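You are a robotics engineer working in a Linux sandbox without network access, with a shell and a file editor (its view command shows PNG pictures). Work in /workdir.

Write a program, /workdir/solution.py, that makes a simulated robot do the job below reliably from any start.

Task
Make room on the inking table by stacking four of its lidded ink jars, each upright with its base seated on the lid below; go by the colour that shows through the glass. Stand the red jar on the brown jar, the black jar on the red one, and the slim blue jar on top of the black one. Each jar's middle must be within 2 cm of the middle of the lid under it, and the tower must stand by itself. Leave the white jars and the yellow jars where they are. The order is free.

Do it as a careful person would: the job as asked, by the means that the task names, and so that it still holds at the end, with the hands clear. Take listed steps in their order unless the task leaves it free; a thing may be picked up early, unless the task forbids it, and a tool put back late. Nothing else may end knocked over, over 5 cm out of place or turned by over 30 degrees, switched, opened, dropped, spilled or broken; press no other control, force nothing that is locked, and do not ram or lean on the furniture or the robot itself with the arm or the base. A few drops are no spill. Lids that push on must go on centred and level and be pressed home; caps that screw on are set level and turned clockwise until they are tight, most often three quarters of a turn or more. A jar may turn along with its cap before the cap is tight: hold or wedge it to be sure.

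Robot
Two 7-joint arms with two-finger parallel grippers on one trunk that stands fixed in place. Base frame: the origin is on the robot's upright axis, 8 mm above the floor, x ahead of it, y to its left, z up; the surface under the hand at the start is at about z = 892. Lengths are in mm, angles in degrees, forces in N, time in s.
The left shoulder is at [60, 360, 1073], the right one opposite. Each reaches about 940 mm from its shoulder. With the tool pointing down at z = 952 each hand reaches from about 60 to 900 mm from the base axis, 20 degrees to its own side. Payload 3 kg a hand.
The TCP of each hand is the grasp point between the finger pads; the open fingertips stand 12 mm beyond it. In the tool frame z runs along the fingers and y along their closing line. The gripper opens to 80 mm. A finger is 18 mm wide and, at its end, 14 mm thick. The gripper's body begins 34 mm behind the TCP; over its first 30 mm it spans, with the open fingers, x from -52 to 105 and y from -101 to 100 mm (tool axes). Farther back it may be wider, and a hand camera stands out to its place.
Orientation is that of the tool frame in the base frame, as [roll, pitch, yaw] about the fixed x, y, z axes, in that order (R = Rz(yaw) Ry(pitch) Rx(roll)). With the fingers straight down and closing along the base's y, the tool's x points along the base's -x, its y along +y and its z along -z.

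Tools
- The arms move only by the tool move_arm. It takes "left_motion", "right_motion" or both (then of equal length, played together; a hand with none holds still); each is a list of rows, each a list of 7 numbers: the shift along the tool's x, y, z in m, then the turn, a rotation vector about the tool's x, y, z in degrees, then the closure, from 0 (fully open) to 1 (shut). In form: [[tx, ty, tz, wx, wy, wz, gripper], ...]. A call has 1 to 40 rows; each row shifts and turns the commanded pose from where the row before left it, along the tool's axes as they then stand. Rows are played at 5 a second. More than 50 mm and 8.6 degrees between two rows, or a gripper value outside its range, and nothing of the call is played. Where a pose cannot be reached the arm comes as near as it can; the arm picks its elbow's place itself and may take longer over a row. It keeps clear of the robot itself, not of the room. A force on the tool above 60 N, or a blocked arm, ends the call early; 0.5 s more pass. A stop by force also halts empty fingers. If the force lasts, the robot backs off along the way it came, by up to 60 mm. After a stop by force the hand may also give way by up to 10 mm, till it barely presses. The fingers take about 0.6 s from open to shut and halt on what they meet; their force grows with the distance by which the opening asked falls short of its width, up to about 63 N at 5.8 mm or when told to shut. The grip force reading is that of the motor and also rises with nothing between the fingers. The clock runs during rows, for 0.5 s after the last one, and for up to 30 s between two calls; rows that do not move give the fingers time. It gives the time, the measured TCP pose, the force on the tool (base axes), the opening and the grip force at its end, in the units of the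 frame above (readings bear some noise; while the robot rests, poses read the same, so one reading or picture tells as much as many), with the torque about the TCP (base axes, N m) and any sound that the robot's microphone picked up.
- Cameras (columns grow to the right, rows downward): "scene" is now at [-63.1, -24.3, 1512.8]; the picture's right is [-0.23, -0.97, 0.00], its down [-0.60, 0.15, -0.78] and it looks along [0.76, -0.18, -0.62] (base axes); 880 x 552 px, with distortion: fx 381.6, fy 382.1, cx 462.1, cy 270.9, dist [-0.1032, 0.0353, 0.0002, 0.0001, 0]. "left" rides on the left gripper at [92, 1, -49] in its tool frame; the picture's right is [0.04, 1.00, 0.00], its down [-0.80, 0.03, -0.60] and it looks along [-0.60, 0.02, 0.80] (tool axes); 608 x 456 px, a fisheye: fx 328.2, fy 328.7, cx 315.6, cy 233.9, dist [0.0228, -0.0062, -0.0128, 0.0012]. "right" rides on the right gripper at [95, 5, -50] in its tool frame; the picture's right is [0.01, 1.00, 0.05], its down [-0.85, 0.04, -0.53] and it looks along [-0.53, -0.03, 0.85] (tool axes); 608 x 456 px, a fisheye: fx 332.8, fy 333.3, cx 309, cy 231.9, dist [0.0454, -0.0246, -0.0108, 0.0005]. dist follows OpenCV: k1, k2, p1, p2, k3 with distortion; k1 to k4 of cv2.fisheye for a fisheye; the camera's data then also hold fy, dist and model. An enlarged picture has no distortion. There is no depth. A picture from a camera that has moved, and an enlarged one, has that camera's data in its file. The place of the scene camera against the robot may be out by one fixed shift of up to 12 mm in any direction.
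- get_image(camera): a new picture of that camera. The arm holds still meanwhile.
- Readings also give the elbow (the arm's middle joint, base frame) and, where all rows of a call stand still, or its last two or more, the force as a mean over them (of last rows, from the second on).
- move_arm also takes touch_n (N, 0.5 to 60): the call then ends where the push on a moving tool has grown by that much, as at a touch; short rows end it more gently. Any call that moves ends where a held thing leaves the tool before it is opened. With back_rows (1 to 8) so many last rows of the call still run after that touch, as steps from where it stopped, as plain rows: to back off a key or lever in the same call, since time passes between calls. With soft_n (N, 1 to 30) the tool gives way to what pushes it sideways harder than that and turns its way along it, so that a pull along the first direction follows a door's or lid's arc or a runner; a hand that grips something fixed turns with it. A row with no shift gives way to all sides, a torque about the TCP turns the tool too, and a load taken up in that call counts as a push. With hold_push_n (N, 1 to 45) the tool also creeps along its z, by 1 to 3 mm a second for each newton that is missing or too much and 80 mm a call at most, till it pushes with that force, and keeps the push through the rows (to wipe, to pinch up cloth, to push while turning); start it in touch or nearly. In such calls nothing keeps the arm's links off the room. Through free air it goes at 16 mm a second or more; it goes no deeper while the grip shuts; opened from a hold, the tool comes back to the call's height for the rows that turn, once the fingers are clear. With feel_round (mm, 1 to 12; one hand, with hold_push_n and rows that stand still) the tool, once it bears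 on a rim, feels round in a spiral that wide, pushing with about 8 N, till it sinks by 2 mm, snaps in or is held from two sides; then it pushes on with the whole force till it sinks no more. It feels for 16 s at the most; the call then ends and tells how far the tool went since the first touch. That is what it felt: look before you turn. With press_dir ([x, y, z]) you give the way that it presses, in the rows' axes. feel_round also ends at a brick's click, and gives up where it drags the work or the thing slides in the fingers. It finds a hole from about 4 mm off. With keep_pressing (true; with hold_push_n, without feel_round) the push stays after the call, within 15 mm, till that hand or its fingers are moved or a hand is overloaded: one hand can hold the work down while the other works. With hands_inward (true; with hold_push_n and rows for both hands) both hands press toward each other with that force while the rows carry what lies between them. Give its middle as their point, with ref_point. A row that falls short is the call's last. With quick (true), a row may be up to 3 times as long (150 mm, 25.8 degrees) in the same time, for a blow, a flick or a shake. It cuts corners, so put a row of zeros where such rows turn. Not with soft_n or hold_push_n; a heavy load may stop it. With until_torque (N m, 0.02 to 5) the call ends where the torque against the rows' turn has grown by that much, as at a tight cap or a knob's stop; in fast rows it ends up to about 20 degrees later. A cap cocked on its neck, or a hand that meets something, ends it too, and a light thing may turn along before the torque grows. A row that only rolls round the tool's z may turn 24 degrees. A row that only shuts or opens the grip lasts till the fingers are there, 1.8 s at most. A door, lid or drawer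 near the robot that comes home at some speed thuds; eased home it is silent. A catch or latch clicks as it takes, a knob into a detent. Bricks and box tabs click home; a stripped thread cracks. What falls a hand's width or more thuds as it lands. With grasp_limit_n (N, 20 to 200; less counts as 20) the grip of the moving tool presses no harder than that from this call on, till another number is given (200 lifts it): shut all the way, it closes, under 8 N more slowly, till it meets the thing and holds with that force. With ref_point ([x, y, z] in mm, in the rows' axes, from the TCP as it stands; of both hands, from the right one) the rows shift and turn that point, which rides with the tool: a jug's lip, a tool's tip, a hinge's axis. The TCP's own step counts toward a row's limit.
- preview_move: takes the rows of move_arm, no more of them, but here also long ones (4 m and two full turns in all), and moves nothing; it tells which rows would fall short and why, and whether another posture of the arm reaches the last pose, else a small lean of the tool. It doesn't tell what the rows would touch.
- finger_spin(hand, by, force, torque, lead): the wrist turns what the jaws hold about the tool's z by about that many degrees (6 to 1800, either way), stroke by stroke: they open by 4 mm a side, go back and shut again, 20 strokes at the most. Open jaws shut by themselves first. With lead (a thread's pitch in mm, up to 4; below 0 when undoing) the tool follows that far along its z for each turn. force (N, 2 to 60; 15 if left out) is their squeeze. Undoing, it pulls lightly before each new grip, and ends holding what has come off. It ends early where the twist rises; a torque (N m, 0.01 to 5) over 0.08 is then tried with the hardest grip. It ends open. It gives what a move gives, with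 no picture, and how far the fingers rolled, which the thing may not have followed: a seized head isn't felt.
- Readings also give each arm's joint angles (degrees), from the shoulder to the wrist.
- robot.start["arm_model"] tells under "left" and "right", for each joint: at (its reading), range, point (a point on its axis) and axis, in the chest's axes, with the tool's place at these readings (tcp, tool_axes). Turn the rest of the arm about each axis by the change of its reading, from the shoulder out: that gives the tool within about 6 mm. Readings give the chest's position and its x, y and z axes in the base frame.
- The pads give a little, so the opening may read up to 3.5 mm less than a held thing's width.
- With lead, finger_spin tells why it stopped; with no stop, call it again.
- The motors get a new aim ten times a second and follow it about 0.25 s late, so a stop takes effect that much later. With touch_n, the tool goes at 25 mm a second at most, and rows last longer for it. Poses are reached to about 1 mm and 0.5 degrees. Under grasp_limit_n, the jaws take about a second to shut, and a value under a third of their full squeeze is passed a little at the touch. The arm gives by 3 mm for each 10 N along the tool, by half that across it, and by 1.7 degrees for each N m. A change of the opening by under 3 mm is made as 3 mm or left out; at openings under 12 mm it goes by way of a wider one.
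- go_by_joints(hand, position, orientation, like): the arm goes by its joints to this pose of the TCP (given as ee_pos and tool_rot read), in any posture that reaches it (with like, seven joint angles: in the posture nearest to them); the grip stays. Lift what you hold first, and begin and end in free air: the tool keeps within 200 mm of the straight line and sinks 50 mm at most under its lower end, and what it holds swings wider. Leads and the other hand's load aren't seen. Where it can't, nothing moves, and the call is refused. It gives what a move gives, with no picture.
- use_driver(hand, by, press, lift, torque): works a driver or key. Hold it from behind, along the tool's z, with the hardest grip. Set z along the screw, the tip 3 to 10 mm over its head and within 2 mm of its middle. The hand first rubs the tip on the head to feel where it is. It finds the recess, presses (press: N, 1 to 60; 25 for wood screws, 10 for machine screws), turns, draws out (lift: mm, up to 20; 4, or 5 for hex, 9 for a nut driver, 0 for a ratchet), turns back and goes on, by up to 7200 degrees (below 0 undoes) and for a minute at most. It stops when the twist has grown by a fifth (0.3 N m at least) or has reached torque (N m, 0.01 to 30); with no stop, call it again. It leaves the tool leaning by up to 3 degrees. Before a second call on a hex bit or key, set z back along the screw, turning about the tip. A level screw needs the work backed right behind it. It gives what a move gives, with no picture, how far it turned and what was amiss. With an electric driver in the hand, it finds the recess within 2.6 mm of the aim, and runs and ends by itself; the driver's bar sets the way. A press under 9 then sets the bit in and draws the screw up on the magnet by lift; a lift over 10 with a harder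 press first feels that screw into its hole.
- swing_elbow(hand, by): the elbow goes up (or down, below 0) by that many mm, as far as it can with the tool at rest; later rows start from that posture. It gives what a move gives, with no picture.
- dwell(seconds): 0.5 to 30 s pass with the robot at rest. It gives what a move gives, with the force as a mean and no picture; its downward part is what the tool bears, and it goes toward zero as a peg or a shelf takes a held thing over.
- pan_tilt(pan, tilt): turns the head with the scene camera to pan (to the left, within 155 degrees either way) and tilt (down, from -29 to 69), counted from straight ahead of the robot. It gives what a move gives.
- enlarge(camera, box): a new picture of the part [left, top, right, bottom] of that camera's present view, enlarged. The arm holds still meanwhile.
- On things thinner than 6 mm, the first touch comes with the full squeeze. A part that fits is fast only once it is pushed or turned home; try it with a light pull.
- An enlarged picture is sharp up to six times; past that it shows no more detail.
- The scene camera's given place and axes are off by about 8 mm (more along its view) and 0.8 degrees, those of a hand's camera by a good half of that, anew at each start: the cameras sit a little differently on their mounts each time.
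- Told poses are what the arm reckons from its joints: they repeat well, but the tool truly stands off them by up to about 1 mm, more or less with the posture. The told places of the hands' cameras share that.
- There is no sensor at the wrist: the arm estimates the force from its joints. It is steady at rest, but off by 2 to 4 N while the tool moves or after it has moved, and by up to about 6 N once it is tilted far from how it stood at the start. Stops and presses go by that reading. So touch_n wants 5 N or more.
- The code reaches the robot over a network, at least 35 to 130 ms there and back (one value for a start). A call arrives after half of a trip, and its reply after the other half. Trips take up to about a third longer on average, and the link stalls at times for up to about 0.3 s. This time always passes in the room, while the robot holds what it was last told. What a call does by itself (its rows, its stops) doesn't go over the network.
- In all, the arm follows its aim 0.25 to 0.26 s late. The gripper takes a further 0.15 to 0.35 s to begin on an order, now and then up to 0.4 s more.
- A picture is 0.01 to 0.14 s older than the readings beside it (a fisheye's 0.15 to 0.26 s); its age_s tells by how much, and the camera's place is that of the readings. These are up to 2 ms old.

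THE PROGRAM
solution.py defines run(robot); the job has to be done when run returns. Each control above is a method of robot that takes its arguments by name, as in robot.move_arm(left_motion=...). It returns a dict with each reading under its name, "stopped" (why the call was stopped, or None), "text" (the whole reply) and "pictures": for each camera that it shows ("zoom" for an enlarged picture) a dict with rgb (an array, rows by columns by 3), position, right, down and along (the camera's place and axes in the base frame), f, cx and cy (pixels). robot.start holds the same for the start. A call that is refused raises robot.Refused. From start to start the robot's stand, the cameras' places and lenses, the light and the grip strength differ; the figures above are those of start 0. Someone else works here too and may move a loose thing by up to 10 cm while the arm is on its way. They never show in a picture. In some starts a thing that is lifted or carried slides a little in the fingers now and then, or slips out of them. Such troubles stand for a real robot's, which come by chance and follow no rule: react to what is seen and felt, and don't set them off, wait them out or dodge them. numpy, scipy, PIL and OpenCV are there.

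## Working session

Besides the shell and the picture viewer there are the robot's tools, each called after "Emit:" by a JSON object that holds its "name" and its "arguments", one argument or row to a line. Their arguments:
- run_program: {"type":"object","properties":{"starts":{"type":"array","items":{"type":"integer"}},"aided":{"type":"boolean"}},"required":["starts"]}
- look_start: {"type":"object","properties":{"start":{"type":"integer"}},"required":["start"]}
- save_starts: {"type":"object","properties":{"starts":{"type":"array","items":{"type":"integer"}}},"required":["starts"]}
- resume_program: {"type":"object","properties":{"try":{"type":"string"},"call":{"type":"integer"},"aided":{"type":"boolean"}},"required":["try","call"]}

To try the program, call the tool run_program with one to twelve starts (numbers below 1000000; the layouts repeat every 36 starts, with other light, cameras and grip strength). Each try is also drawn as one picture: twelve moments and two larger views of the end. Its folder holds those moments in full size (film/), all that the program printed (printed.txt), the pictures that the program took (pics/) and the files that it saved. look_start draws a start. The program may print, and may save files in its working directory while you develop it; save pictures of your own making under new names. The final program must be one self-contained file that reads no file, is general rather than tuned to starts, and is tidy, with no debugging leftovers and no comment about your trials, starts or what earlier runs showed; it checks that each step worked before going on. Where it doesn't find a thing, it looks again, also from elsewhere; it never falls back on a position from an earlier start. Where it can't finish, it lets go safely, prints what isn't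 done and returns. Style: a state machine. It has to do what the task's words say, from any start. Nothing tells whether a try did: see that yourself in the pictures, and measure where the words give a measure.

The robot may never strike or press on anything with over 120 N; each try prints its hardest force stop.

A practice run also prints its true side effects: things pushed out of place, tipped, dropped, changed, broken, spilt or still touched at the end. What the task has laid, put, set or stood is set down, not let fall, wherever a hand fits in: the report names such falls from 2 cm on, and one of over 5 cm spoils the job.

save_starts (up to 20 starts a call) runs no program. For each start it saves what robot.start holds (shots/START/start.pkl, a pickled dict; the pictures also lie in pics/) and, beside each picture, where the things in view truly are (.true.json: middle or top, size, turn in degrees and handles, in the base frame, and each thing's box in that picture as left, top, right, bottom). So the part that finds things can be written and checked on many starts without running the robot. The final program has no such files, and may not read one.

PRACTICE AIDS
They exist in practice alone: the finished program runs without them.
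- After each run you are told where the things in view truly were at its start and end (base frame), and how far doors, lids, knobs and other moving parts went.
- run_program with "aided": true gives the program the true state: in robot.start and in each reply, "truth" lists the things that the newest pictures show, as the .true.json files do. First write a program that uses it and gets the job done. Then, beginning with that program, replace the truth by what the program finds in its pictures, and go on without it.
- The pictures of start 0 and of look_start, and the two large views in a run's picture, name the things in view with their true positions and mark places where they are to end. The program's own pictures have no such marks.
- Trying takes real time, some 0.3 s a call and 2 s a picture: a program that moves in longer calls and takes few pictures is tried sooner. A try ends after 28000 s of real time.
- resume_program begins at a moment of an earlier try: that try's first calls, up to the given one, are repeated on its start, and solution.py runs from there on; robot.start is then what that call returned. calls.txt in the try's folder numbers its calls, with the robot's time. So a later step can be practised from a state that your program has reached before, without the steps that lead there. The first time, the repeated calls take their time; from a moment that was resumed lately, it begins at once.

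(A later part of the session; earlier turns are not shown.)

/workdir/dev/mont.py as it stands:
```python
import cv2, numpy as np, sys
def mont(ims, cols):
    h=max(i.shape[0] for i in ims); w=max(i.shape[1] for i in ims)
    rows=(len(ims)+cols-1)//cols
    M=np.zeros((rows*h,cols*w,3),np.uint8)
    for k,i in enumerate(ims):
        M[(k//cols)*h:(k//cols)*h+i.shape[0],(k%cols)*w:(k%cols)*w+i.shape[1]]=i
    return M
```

View /workdir/dev/m0.png

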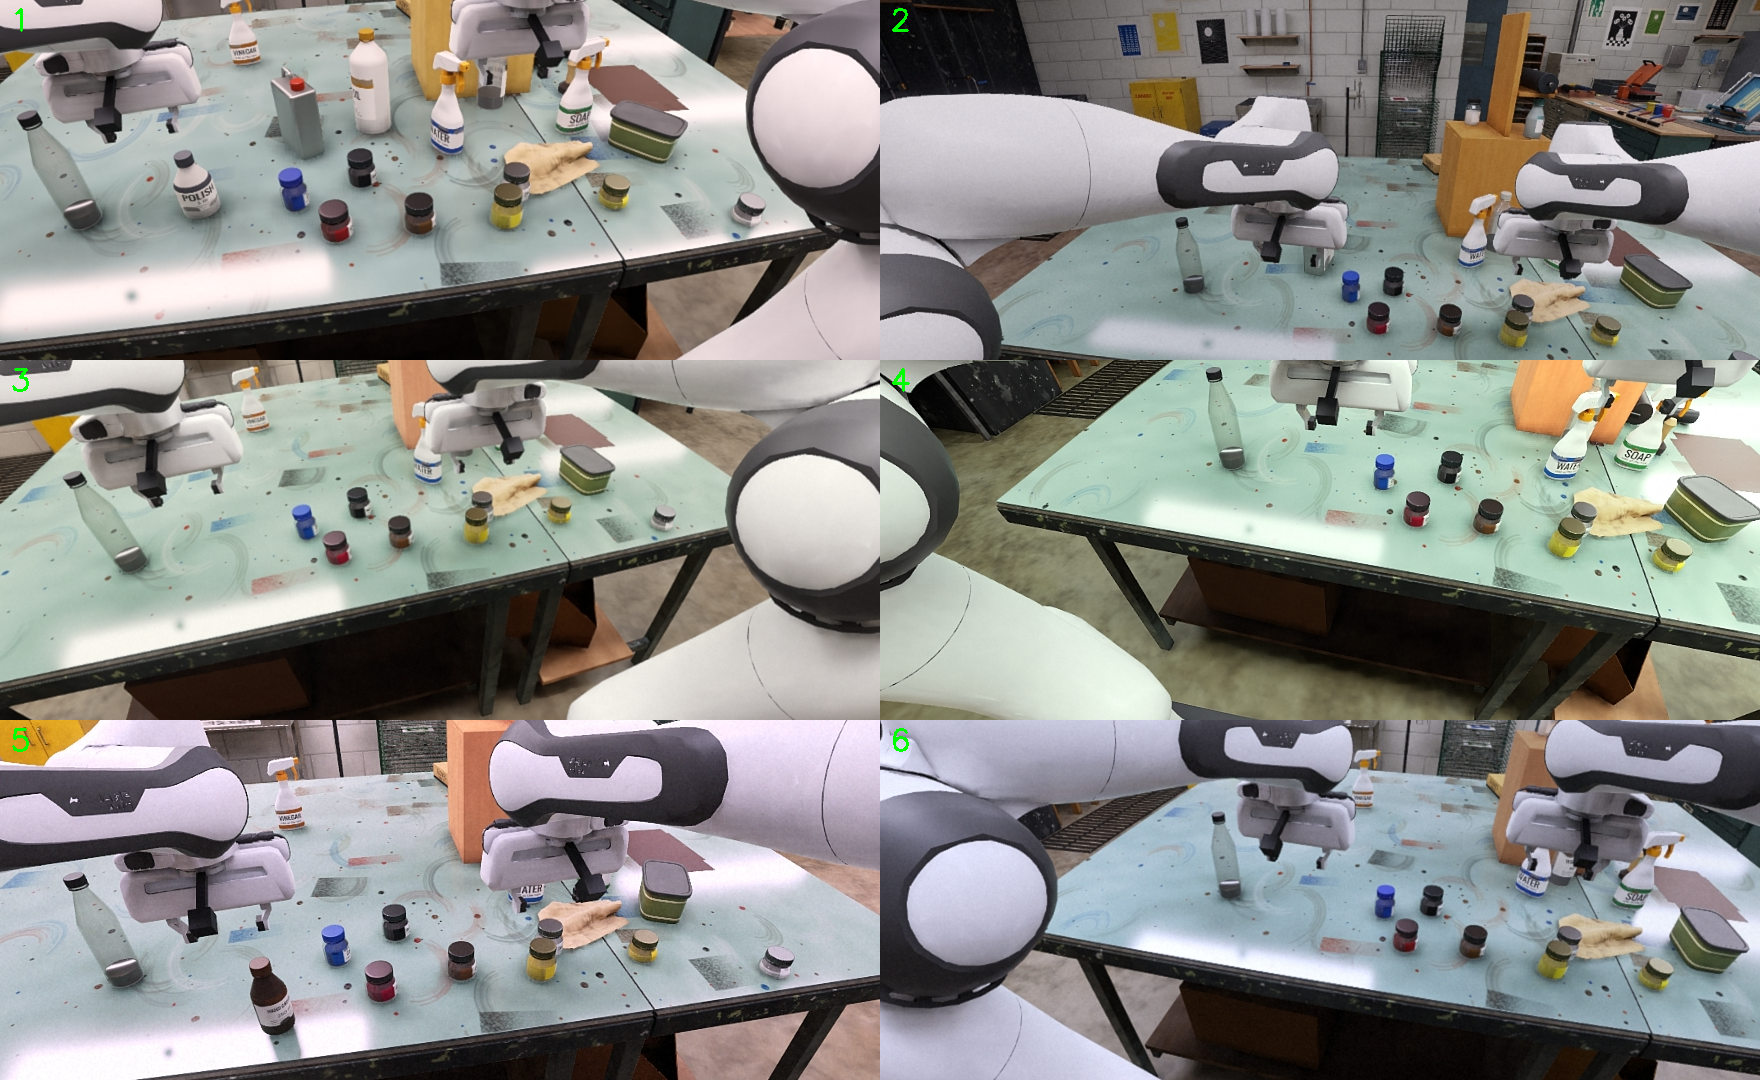

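View /workdir/dev/m1.png

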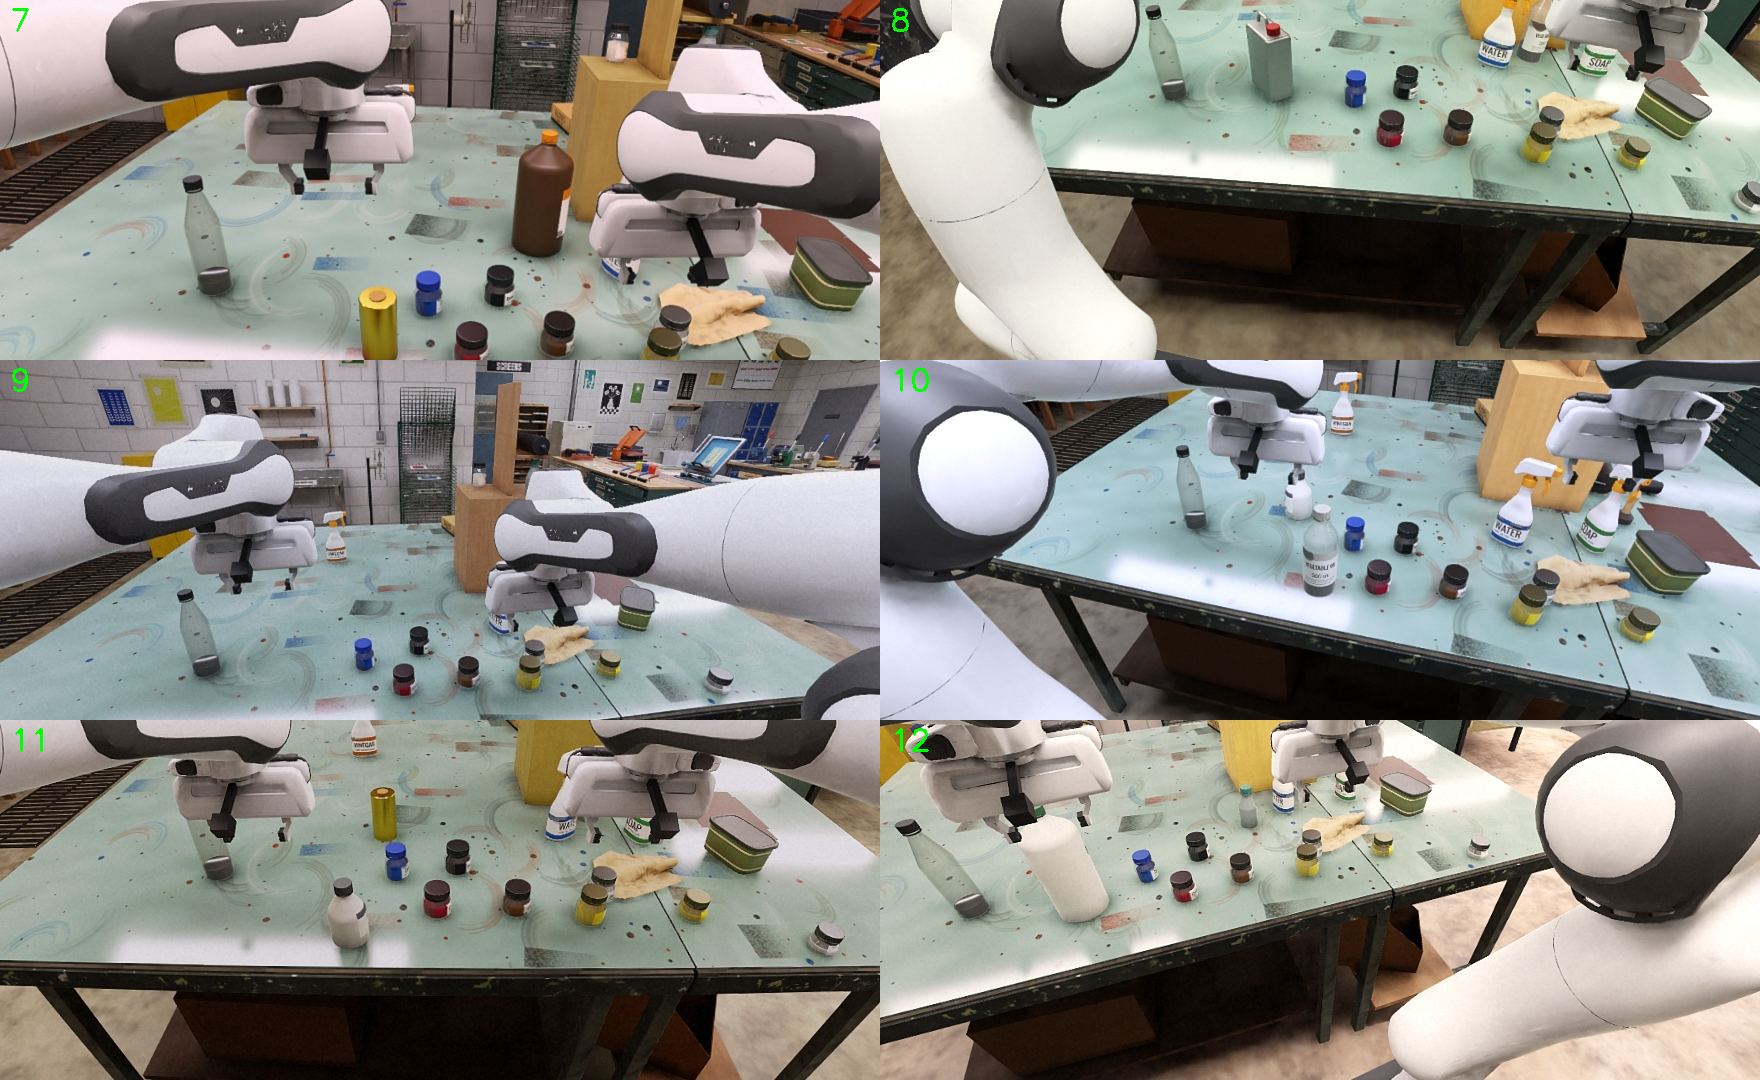

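View /workdir/dev/m2.png

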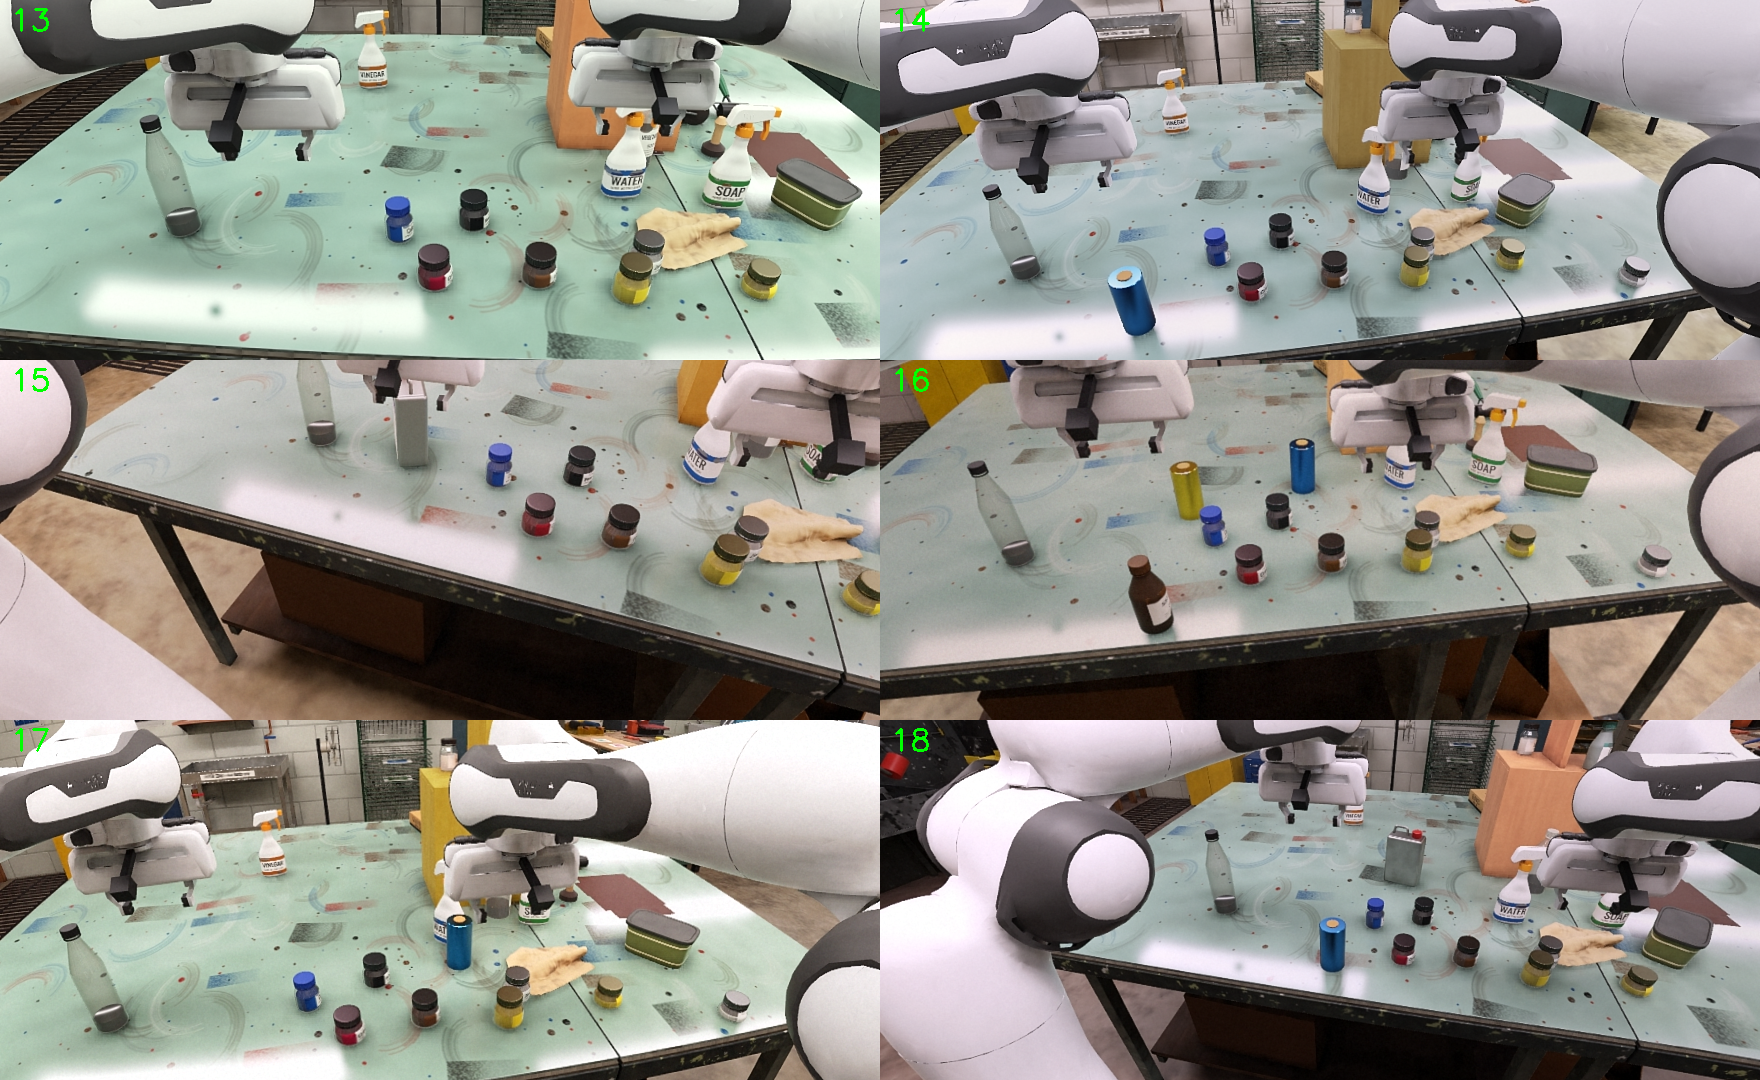

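```bash
cd /workdir && cat > solution.py <<'E'
import numpy as np, pickle
from scipy.spatial.transform import Rotation as Rot

class R:
    def __init__(s, robot):
        s.robot=robot; s.last=robot.start; s.grip={'left':0.,'right':0.}
    def pose(s,h):
        return np.array(s.last[h+'_ee_pos'],float), Rot.from_euler('xyz',s.last[h+'_tool_rot'],degrees=True).as_matrix()
    def rows(s,h,p1,R1,step=40,ang=8):
        p,R0=s.pose(h)
        rv=Rot.from_matrix(R0.T@R1).as_rotvec(degrees=True)
        n=int(max(1,np.ceil(np.linalg.norm(p1-p)/step),np.ceil(np.linalg.norm(rv)/ang)))
        out=[];Rc=R0
        for i in range(n):
            out.append([*map(float,Rc.T@(p1-p)/n/1000),*map(float,rv/n),s.grip[h]])
            Rc=Rc@Rot.from_rotvec(rv/n,degrees=True).as_matrix()
        return out
    def go(s,h,p1,R1=None,step=40,**k):
        p1=np.array(p1,float)
        if R1 is None: R1=s.pose(h)[1]
        s.last=s.robot.move_arm(**{h+'_motion':s.rows(h,p1,R1,step)},**k)
        s.say(h,p1)
    def say(s,h,p1=None):
        l=s.last
        print('t',l['t'],'aim',p1,'at',l[h+'_ee_pos'],l[h+'_tool_rot'],'F',l[h+'_wrist_force'],l[h+'_wrist_torque'],'w',l[h+'_width'],l[h+'_finger_force'],'q',l[h+'_joint angles'],l['stopped'],list(l.get('pictures',{})))
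    def jaws(s,h,g,n=3,**k):
        s.grip[h]=g
        s.last=s.robot.move_arm(**{h+'_motion':[[0,0,0,0,0,0,g]]*n},**k); s.say(h)
def tool(yaw,lean=0):
    return (Rot.from_euler('z',yaw,degrees=True)*Rot.from_euler('y',-lean,degrees=True)).as_matrix()@np.diag([-1.,1,-1])
def run(robot):
    r=R(robot)
    print([k for k in dir(robot) if not k.startswith('_')])
    z=robot.enlarge(camera='scene',box=[345,212,492,304]); print(z.keys(), z['text'], {a:(b if a!='rgb' else b.shape) for a,b in z['pictures']['zoom'].items()})
    z=robot.enlarge(camera='scene',box=[250,150,650,350]); print({a:(b if a!='rgb' else b.shape) for a,b in z['pictures']['zoom'].items()})
    red=np.array([670,-58,953.]); brown=np.array([681,-192,953.]); black=np.array([831,-127,958.])
    r.go('left',[450,380,1250])
    h='right'
    for dz in (200,120,70,30):
        r.go(h,red+[0,0,dz],tool(20)); robot.get_image(camera=h)
    z=robot.enlarge(camera=h,box=[150,100,450,400]); print({a:(b if a!='rgb' else b.shape) for a,b in z['pictures']['zoom'].items()})
    r.go(h,red+[0,0,-26],tool(20),step=15)
    robot.get_image(camera=h)
    r.jaws(h,1.0); print(r.last['text'])
    robot.get_image(camera=h)
    z=robot.enlarge(camera='scene',box=[320,180,520,305])
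    r.go(h,red+[0,0,-26+80],tool(20),step=20)
    r.last=robot.dwell(seconds=0.5); r.say(h)
    robot.get_image(camera=h)
    r.go(h,brown+[0,0,-26+80],tool(20),step=20)
    robot.get_image(camera=h)
    z=robot.enlarge(camera='scene',box=[380,180,560,295])
    r.go(h,brown+[0,0,-26+55],tool(20),step=3,touch_n=6); print(r.last['text'])
    r.last=robot.dwell(seconds=0.5); r.say(h)
    r.jaws(h,0.)
    r.go(h,brown+[0,0,61+70],tool(20),step=20)
    robot.get_image(camera=h)
    p=robot.preview_move(right_motion=r.rows(h,black+[0,0,100],tool(17),step=400)); print(p)
    p=robot.preview_move(right_motion=r.rows(h,black+[0,0,100],tool(17,15),step=400,ang=50)); print(p)
    r.go(h,black+[0,0,150],tool(17,15)); robot.get_image(camera=h)
    robot.get_image(camera='scene')
    r.go(h,[600,-250,1200],tool(17,0))
    r.go(h,[600,-250,1200],tool(100,0)); robot.get_image(camera=h); robot.enlarge(camera='scene',box=[380,0,700,220])
    r.go(h,[600,-250,1200],tool(190,0)); robot.get_image(camera=h); robot.enlarge(camera='scene',box=[380,0,700,220])
E
```

```text
(no output)
```

Emit:
{"name": "run_program", "arguments": {
  "starts": [0],
  "aided": true
}}

```text
start 0: the program ran to its end; ended at 39 s after 40 calls; force stops 0; side effects: none; picture: runs/002_start0/film.png
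truly, at the start (base frame, mm): ink jar middle [670.0, -58.0, 921.0], turned -7.0 degrees; ink jar middle [681.0, -192.0, 921.0], turned -19.0 degrees; ink jar middle [831.0, -127.0, 923.0], turned 9.0 degrees; ink jar middle [788.0, 30.0, 928.0], turned 10.0 degrees; lid middle [634.0, -363.0, 957.0], turned 8.0 degrees; ink jar middle [634.0, -363.0, 926.0], turned 8.0 degrees; lid middle [681.0, -192.0, 947.0], turned -19.0 degrees; lid middle [670.0, -58.0, 947.0], turned -7.0 degrees; lid middle [700.0, -408.0, 952.0], turned -26.0 degrees; lid middle [788.0, 30.0, 962.0], turned 10.0 degrees; ink jar middle [700.0, -408.0, 923.0], turned -26.0 degrees; water spray bottle trigger middle [857.0, -398.0, 1072.0], turned to -0.0 degrees (shut 0.0, open 20.0); lid middle [630.0, -593.0, 937.0], turned 21.0 degrees; lid middle [831.0, -127.0, 952.0], turned 9.0 degrees; ink jar middle [630.0, -593.0, 916.0], turned 21.0 degrees; lid middle [850.0, 448.0, 1119.0], turned 31.0 degrees
truly, at the end (base frame, mm): ink jar middle [681.0, -192.0, 982.0], turned -8.0 degrees; ink jar middle [681.0, -192.0, 921.0], turned -19.0 degrees; ink jar middle [831.0, -127.0, 923.0], turned 9.0 degrees; ink jar middle [788.0, 30.0, 928.0], turned 10.0 degrees; lid middle [681.0, -192.0, 1008.0], turned -8.0 degrees; lid middle [634.0, -363.0, 957.0], turned 8.0 degrees; lid middle [681.0, -192.0, 947.0], turned -19.0 degrees; ink jar middle [634.0, -363.0, 926.0], turned 8.0 degrees; lid middle [700.0, -408.0, 952.0], turned -26.0 degrees; water spray bottle trigger middle [857.0, -398.0, 1072.0], turned to -0.0 degrees (shut 0.0, open 20.0); ink jar middle [700.0, -408.0, 923.0], turned -26.0 degrees; lid middle [831.0, -127.0, 952.0], turned 9.0 degrees; water spray bottle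 middle [886.0, -389.0, 1004.0], turned 17.0 degrees; lid middle [788.0, 30.0, 962.0], turned 10.0 degrees; lid middle [850.0, 448.0, 1119.0], turned 31.0 degrees; lid middle [630.0, -593.0, 937.0], turned 21.0 degrees
truly, parts that move: water spray bottle trigger turns from 0 (shut) to 20 (open) degrees: -0 at the start, -0 to -0 on the way, -0 at the end
: 'lid', 'centre': [681.0, -192.0, 947.0], 'size': [51.0, 51.0, 13.0], 'yaw': -19.0, 'tilt': 0, 'foot_top_z': [940.0, 953.0]}, {'name': 'lid', 'centre': [831.0, -127.0, 952.0], 'size': [51.0, 51.0, 13.0], 'yaw': 9.0, 'tilt': 0, 'foot_top_z': [945.0, 958.0]}, {'name': 'lid', 'centre': [634.0, -363.0, 957.0], 'size': [51.0, 51.0, 13.0], 'yaw': 8.0, 'tilt': 0, 'foot_top_z': [950.0, 963.0]}, {'name': 'ink jar', 'centre': [634.0, -363.0, 926.0], 'size': [60.0, 60.0, 68.0], 'yaw': 8.0, 'tilt': 0, 'foot_top_z': [892.0, 960.0]}, {'name': 'lid', 'centre': [700.0, -408.0, 952.0], 'size': [51.0, 51.0, 13.0], 'yaw': -26.0, 'tilt': 0, 'foot_top_z': [945.0, 958.0]}, {'name': 'water spray bottle trigger', 'centre': [857.0, -398.0, 1072.0], 'handles': [[851.0, -400.0, 1067.0]], 'moves': 'turns', 'axis': [0.3, -0.95, 0.0], 'pivot': [861.0, -397.0, 1095.0], 'now': -0.0, 'shut_open': [0.0, 20.0]}, {'name': 'ink jar', 'centre': [700.0, -408.0, 923.0], 'size': [60.0, 60.0, 63.0], 'yaw': -26.0, 'tilt': 0, 'foot_top_z': [892.0, 955.0]}, {'name': 'lid', 'centre': [788.0, 30.0, 962.0], 'size': [44.0, 44.0, 13.0], 'yaw': 10.0, 'tilt': 0, 'foot_top_z': [955.0, 968.0]}, {'name': 'water spray bottle', 'centre': [886.0, -389.0, 1004.0], 'size': [99.0, 52.0, 225.0], 'yaw': 17.0, 'tilt': 0, 'foot_top_z': [892.0, 1116.0]}, {'name': 'beige rag', 'centre': [783.0, -533.0, 900.0], 'corners': [[827.0, -439.0, 899.0], [684.0, -450.0, 894.0], [747.0, -635.0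, 892.0], [843.0, -635.0, 893.0]], 'top_z': 930.0, 'own_corners': [[747.0, -635.0, 892.0], [843.0, -635.0, 893.0], [824.0, -480.0, 898.0], [684.0, -450.0, 894.0]], 'lies_open': 0.73}, {'name': 'lid', 'centre': [850.0, 448.0, 1119.0], 'size': [32.0, 32.0, 16.0], 'yaw': 31.0, 'tilt': 0, 'foot_top_z': [1111.0, 1127.0]}], 'pictures': {}}
t 28.2 aim [ 831. -127. 1108.] at [830.6, -127.6, 1107.2] [179.8, 14.7, -162.9] F [0.7, 1.6, 1.3] [0.01, 0.09, 0.01] w 79.7 0.1 q [11.8, 43.5, 8.9, 53.3, -6.4, 68.9, 1.9] None []
t 31.3 aim [ 600. -250. 1200.] at [601.6, -248.4, 1200.7] [-179.8, 0.0, -162.9] F [0.7, 0.6, -1.1] [0.21, 0.06, -0.07] w 79.7 0.1 q [3.4, -1.8, 8.2, 101.6, 0.1, 80.2, -5.6] None []
t 34.2 aim [ 600. -250. 1200.] at [599.8, -249.8, 1199.1] [179.9, 0.0, -80.0] F [1.7, 0.0, -0.6] [0.19, 0.24, -0.1] w 79.7 0.1 q [4.6, -2.2, 6.8, 102.2, 0.2, 80.0, -88.6] None []
t 38.3 aim [ 600. -250. 1200.] at [599.1, -251.1, 1200.4] [-179.9, -0.1, 10.1] F [-0.6, -0.6, -1.6] [0.3, 0.11, -0.02] w 79.7 0.1 q [6.0, -2.4, 5.2, 102.3, 0.4, 80.0, -178.9] None []
```

```bash
cd /workdir && ls runs/002_start0 runs/002_start0/pics && cut -c1-420 runs/002_start0/printed.txt | grep -v "^left\|^chest\|^head" | head -70; head -c 600 runs/002_start0/calls.txt
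```

```text
runs/002_start0:
calls.txt
film
film.png
pics
printed.txt
solution.py

runs/002_start0/pics:
000_left.json
000_left.png
000_right.json
000_right.png
000_scene.json
000_scene.png
001_zoom.json
001_zoom.png
002_zoom.json
002_zoom.png
006_right.json
006_right.png
008_right.json
008_right.png
010_right.json
010_right.png
012_right.json
012_right.png
013_zoom.json
013_zoom.png
016_right.json
016_right.png
018_right.json
018_right.png
019_zoom.json
019_zoom.png
022_right.json
022_right.png
025_right.json
025_right.png
026_zoom.json
026_zoom.png
032_right.json
032_right.png
036_right.json
036_right.png
037_scene.json
037_scene.png
041_right.json
041_right.png
042_zoom.json
042_zoom.png
044_right.json
044_right.png
045_zoom.json
045_zoom.png
['Refused', 'start']
dict_keys(['stopped', 'text', '5.90 times; it has an f, cx and cy of its own', 'truth', 'pictures']) 5.90 times; it has an f, cx and cy of its own {'position': array([ -63.1,  -24.3, 1512.8]), 'right': array([-0.2338, -0.9723,  0.    ]), 'down': array([-0.6033,  0.1451, -0.7842]), 'along': array([ 0.7625, -0.1834, -0.6205]), 'f': 2251.7, 'cx': 701.3, 'cy': 351.0, 'age_s': 0.04, 'rgb': (548, 880, 3)}
{'position': array([ -63.1,  -24.3, 1512.8]), 'right': array([-0.2338, -0.9723,  0.    ]), 'down': array([-0.6033,  0.1451, -0.7842]), 'along': array([ 0.7625, -0.1834, -0.6205]), 'f': 809.1, 'cx': 467.8, 'cy': 320.7, 'age_s': 0.014, 'rgb': (548, 880, 3)}
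t 2.3 aim [ 450.  380. 1250.] at [449.6, 380.0, 1249.6] [-179.9, 0.1, 179.9] F [-0.4, -1.2, 0.3] [0.14, -0.09, -0.02] w 80.0 0.0 q [9.8, -30.2, -9.5, 121.8, -4.6, 88.0, 1.7] None []
t 5.4 aim [ 670.  -58. 1153.] at [669.8, -58.7, 1153.7] [-179.9, -0.3, -160.2] F [-0.3, -0.8, -0.7] [0.43, -0.08, 0.06] w 80.0 0.1 q [15.9, 24.0, 13.9, 74.1, -5.7, 82.9, 9.5] None []
t 6.7 aim [ 670.  -58. 1073.] at [670.3, -57.3, 1073.4] [-180.0, 0.3, -159.7] F [0.5, -0.3, -0.4] [0.32, 0.05, 0.13] w 80.0 0.1 q [15.4, 24.3, 13.6, 85.5, -6.0, 70.7, 9.5] None []
t 8.7 aim [ 670.  -58. 1023.] at [670.0, -57.3, 1021.4] [179.7, 0.0, -160.2] F [0.3, -1.0, 0.8] [0.34, -0.04, 0.06] w 80.0 0.0 q [15.4, 26.3, 13.3, 90.1, -6.2, 64.3, 10.2] None []
t 9.6 aim [670. -58. 983.] at [670.3, -58.6, 983.5] [-179.8, -0.2, -160.2] F [0.8, 0.4, 1.0] [0.15, 0.02, -0.01] w 80.0 0.0 q [15.7, 28.5, 12.7, 92.4, -7.2, 60.1, 10.7] None []
{'position': array([ 579.9,  -85.3, 1033.9]), 'right': array([-0.352 ,  0.9346, -0.0508]), 'down': array([0.7869, 0.3249, 0.5246]), 'along': array([ 0.5068,  0.1446, -0.8498]), 'f': 579.3, 'cx': 324.9, 'cy': 262.0, 'age_s': 0.167, 'rgb': (608, 608, 3)}
t 11.3 aim [670. -58. 927.] at [670.0, -57.8, 926.6] [-179.9, -0.1, -159.7] F [0.8, -0.1, 0.2] [0.26, 0.17, -0.03] w 80.0 0.0 q [16.0, 32.4, 12.1, 95.0, -8.2, 53.6, 10.9] None []
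t 13.1 aim None at [670.1, -58.3, 927.0] [179.8, 0.1, -159.7] F [0.5, -0.3, 0.2] [0.26, 0.08, 0.02] w 58.6 62.6 q [15.8, 32.2, 12.3, 95.3, -7.9, 53.2, 10.6] None []
t: 13.1
right_ee_pos: [670.1, -58.3, 927.0]
right_tool_rot: [179.8, 0.1, -159.7]
right_wrist_force: [0.5, -0.3, 0.2]
right_mean force: [0.38, -0.45, 0.27]
right_wrist_torque: [0.26, 0.08, 0.02]
right_width: 58.6
right_finger_force: 62.6
right_joint angles: [15.8, 32.2, 12.3, 95.3, -7.9, 53.2, 10.6]
right_elbow: [283.0, -279.0, 1296.9]
right joints allow a turn about the tool's z of: [120.0, -240.0]
t 14.9 aim [ 670.  -58. 1007.] at [669.6, -57.7, 1006.7] [-179.8, 0.0, -160.2] F [0.8, 0.4, -1.6] [0.23, 0.03, -0.07] w 58.6 63.3 q [15.8, 26.9, 12.8, 91.4, -6.7, 62.5, 10.5] None []
t 16.1 aim None at [669.5, -57.5, 1006.8] [-179.8, 0.0, -160.2] F [0.7, 0.3, -1.7] [0.24, 0.02, -0.07] w 58.6 63.1 q [15.8, 26.9, 12.8, 91.4, -6.7, 62.5, 10.5] None []
t 18.3 aim [ 681. -192. 1007.] at [680.8, -191.3, 1006.6] [-179.9, 0.1, -159.6] F [0.3, -1.0, -2.0] [0.58, 0.03, 0.13] w 58.6 63.2 q [6.3, 20.0, 10.0, 101.6, -4.1, 58.7, -2.6] None []
t 21.1 aim [ 681. -192.  982.] at [681.5, -192.0, 988.2] [-180.0, 0.1, -160.2] F [0.7, 0.4, 0.0] [0.2, -0.04, 0.06] w 58.6 63.3 q [6.4, 21.2, 9.7, 102.6, -4.2, 56.4, -2.0] stopped in row 9 (right hand): the force on the tool changed by as much as was asked; the commanded pose now lies on the row's line, as far along as the tool got []
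t: 21.1
right_ee_pos: [681.5, -192.0, 988.2]
right_tool_rot: [-180.0, 0.1, -160.2]
right_wrist_force: [0.7, 0.4, 0.0]
right_wrist_torque: [0.2, -0.04, 0.06]
right_width: 58.6
right_finger_force: 63.3
right_joint angles: [6.4, 21.2, 9.7, 102.6, -4.2, 56.4, -2.0]
right_elbow: [246.9, -325.1, 1338.0]
right joints allow a turn about the tool's z of: [130.0, -230.0]
stopped in row 9 (right hand): the force on the tool changed by as much as was asked; the commanded pose now lies on the row's line, as far along as the tool got
t 22.2 aim None at [681.5, -192.0, 988.2] [-180.0, 0.1, -160.2] F [0.7, 0.3, 0.4] [0.19, -0.01, 0.06] w 58.6 62.5 q [6.4, 21.2, 9.8, 102.6, -4.2, 56.4, -2.0] None []
t 23.9 aim None at [681.5, -192.0, 988.2] [-180.0, 0.1, -160.2] F [0.6, 0.6, 0.2] [0.17, -0.04, 0.06] w 79.7 0.0 q [6.4, 21.2, 9.8, 102.6, -4.2, 56.4, -2.0] None []
t 25.5 aim [ 681. -192. 1084.] at [681.3, -192.3, 1083.7] [-180.0, 0.1, -160.2] F [0.2, 0.5, -1.1] [0.22, -0.02, -0.04] w 79.7 0.1 q [6.2, 16.4, 10.1, 95.1, -3.1, 68.6, -2.8] None []
{'stopped': None, 'text': 'right hand would fall short: row 1 (row 1: the arm is stretched; short by 26.0 mm and 0.0 degrees; no clear posture reaches the last pose from here; it does with the tool turned by [27.0, -14.0, 0.0] degrees about the base axes)', 'right hand would fall short': 'row 1 (row 1: the arm is stretched; short by 26.0 mm and 0.0 degrees; no clear posture reaches the last pose from here; it does wi
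{'stopped': None, 'text': 'every row is in reach', 'every row is in reach': '', 'truth': [{'name': 'ink jar', 'centre': [681.0, -192.0, 982.0], 'size': [60.0, 60.0, 58.0], 'yaw': -8.0, 'tilt': 0, 'foot_top_z': [953.0, 1011.0]}, {'name': 'ink jar', 'centre': [681.0, -192.0, 921.0], 'size': [60.0, 60.0, 58.0], 'yaw': -19.0, 'tilt': 0, 'foot_top_z': [892.0, 950.0]}, {'name': 'ink jar', 'centre': [831.0, -127.0, 923.0], 
t 28.2 aim [ 831. -127. 1108.] at [830.6, -127.6, 1107.2] [179.8, 14.7, -162.9] F [0.7, 1.6, 1.3] [0.01, 0.09, 0.01] w 79.7 0.1 q [11.8, 43.5, 8.9, 53.3, -6.4, 68.9, 1.9] None []
t 31.3 aim [ 600. -250. 1200.] at [601.6, -248.4, 1200.7] [-179.8, 0.0, -162.9] F [0.7, 0.6, -1.1] [0.21, 0.06, -0.07] w 79.7 0.1 q [3.4, -1.8, 8.2, 101.6, 0.1, 80.2, -5.6] None []
t 34.2 aim [ 600. -250. 1200.] at [599.8, -249.8, 1199.1] [179.9, 0.0, -80.0] F [1.7, 0.0, -0.6] [0.19, 0.24, -0.1] w 79.7 0.1 q [4.6, -2.2, 6.8, 102.2, 0.2, 80.0, -88.6] None []
t 38.3 aim [ 600. -250. 1200.] at [599.1, -251.1, 1200.4] [-179.9, -0.1, 10.1] F [-0.6, -0.6, -1.6] [0.3, 0.11, -0.02] w 79.7 0.1 q [6.0, -2.4, 5.2, 102.3, 0.4, 80.0, -178.9] None []
1 0.1 s enlarge
2 0.2 s enlarge
3 2.3 s move_arm
4 5.4 s move_arm
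5 5.5 s get_image
6 6.7 s move_arm
7 6.9 s get_image
8 8.7 s move_arm
9 8.8 s get_image
10 9.6 s move_arm
11 9.7 s get_image
12 9.9 s enlarge
13 11.3 s move_arm
14 11.4 s get_image
15 13.1 s move_arm
16 13.2 s get_image
17 13.3 s enlarge
18 14.9 s move_arm
19 16.1 s dwell
20 16.2 s get_image
21 18.3 s move_arm
22 18.4 s get_image
23 18.6 s enlarge
24 21.1 s move_arm
25 22.2 s dwell
26 23.9 s move_arm
27 25.5 s move_arm
28 25.6 s get_image
29 25.7 s preview_move
30 25.9 s preview_move
31 28.2 s move_arm
32 28.4 s get_image
33 28.
```

View /workdir/runs/002_start0/film.png

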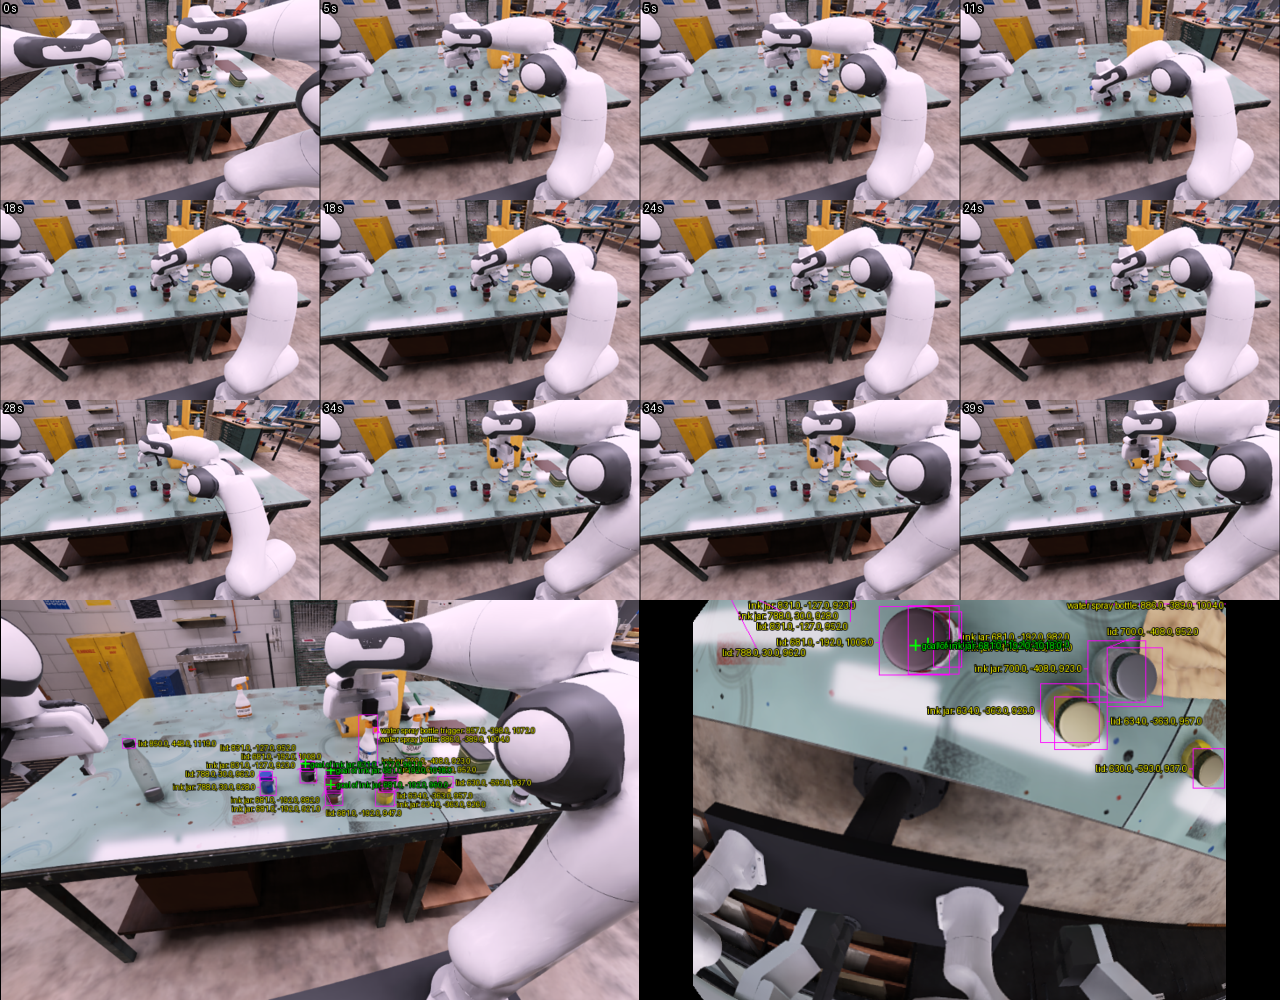

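```bash
cd /workdir && python3 -c "
import sys; sys.path.insert(0,'dev')
from mont import *
P='runs/002_start0/pics/'
cv2.imwrite('dev/m0.png',mont([cv2.imread(P+n+'.png') for n in ['001_zoom','019_zoom','026_zoom','042_zoom']],2))
cv2.imwrite('dev/m1.png',mont([cv2.imread(P+n+'_right.png') for n in ['006','008','010','012','018','022','025','032','036']],3))
"
```

```text
(no output)
```

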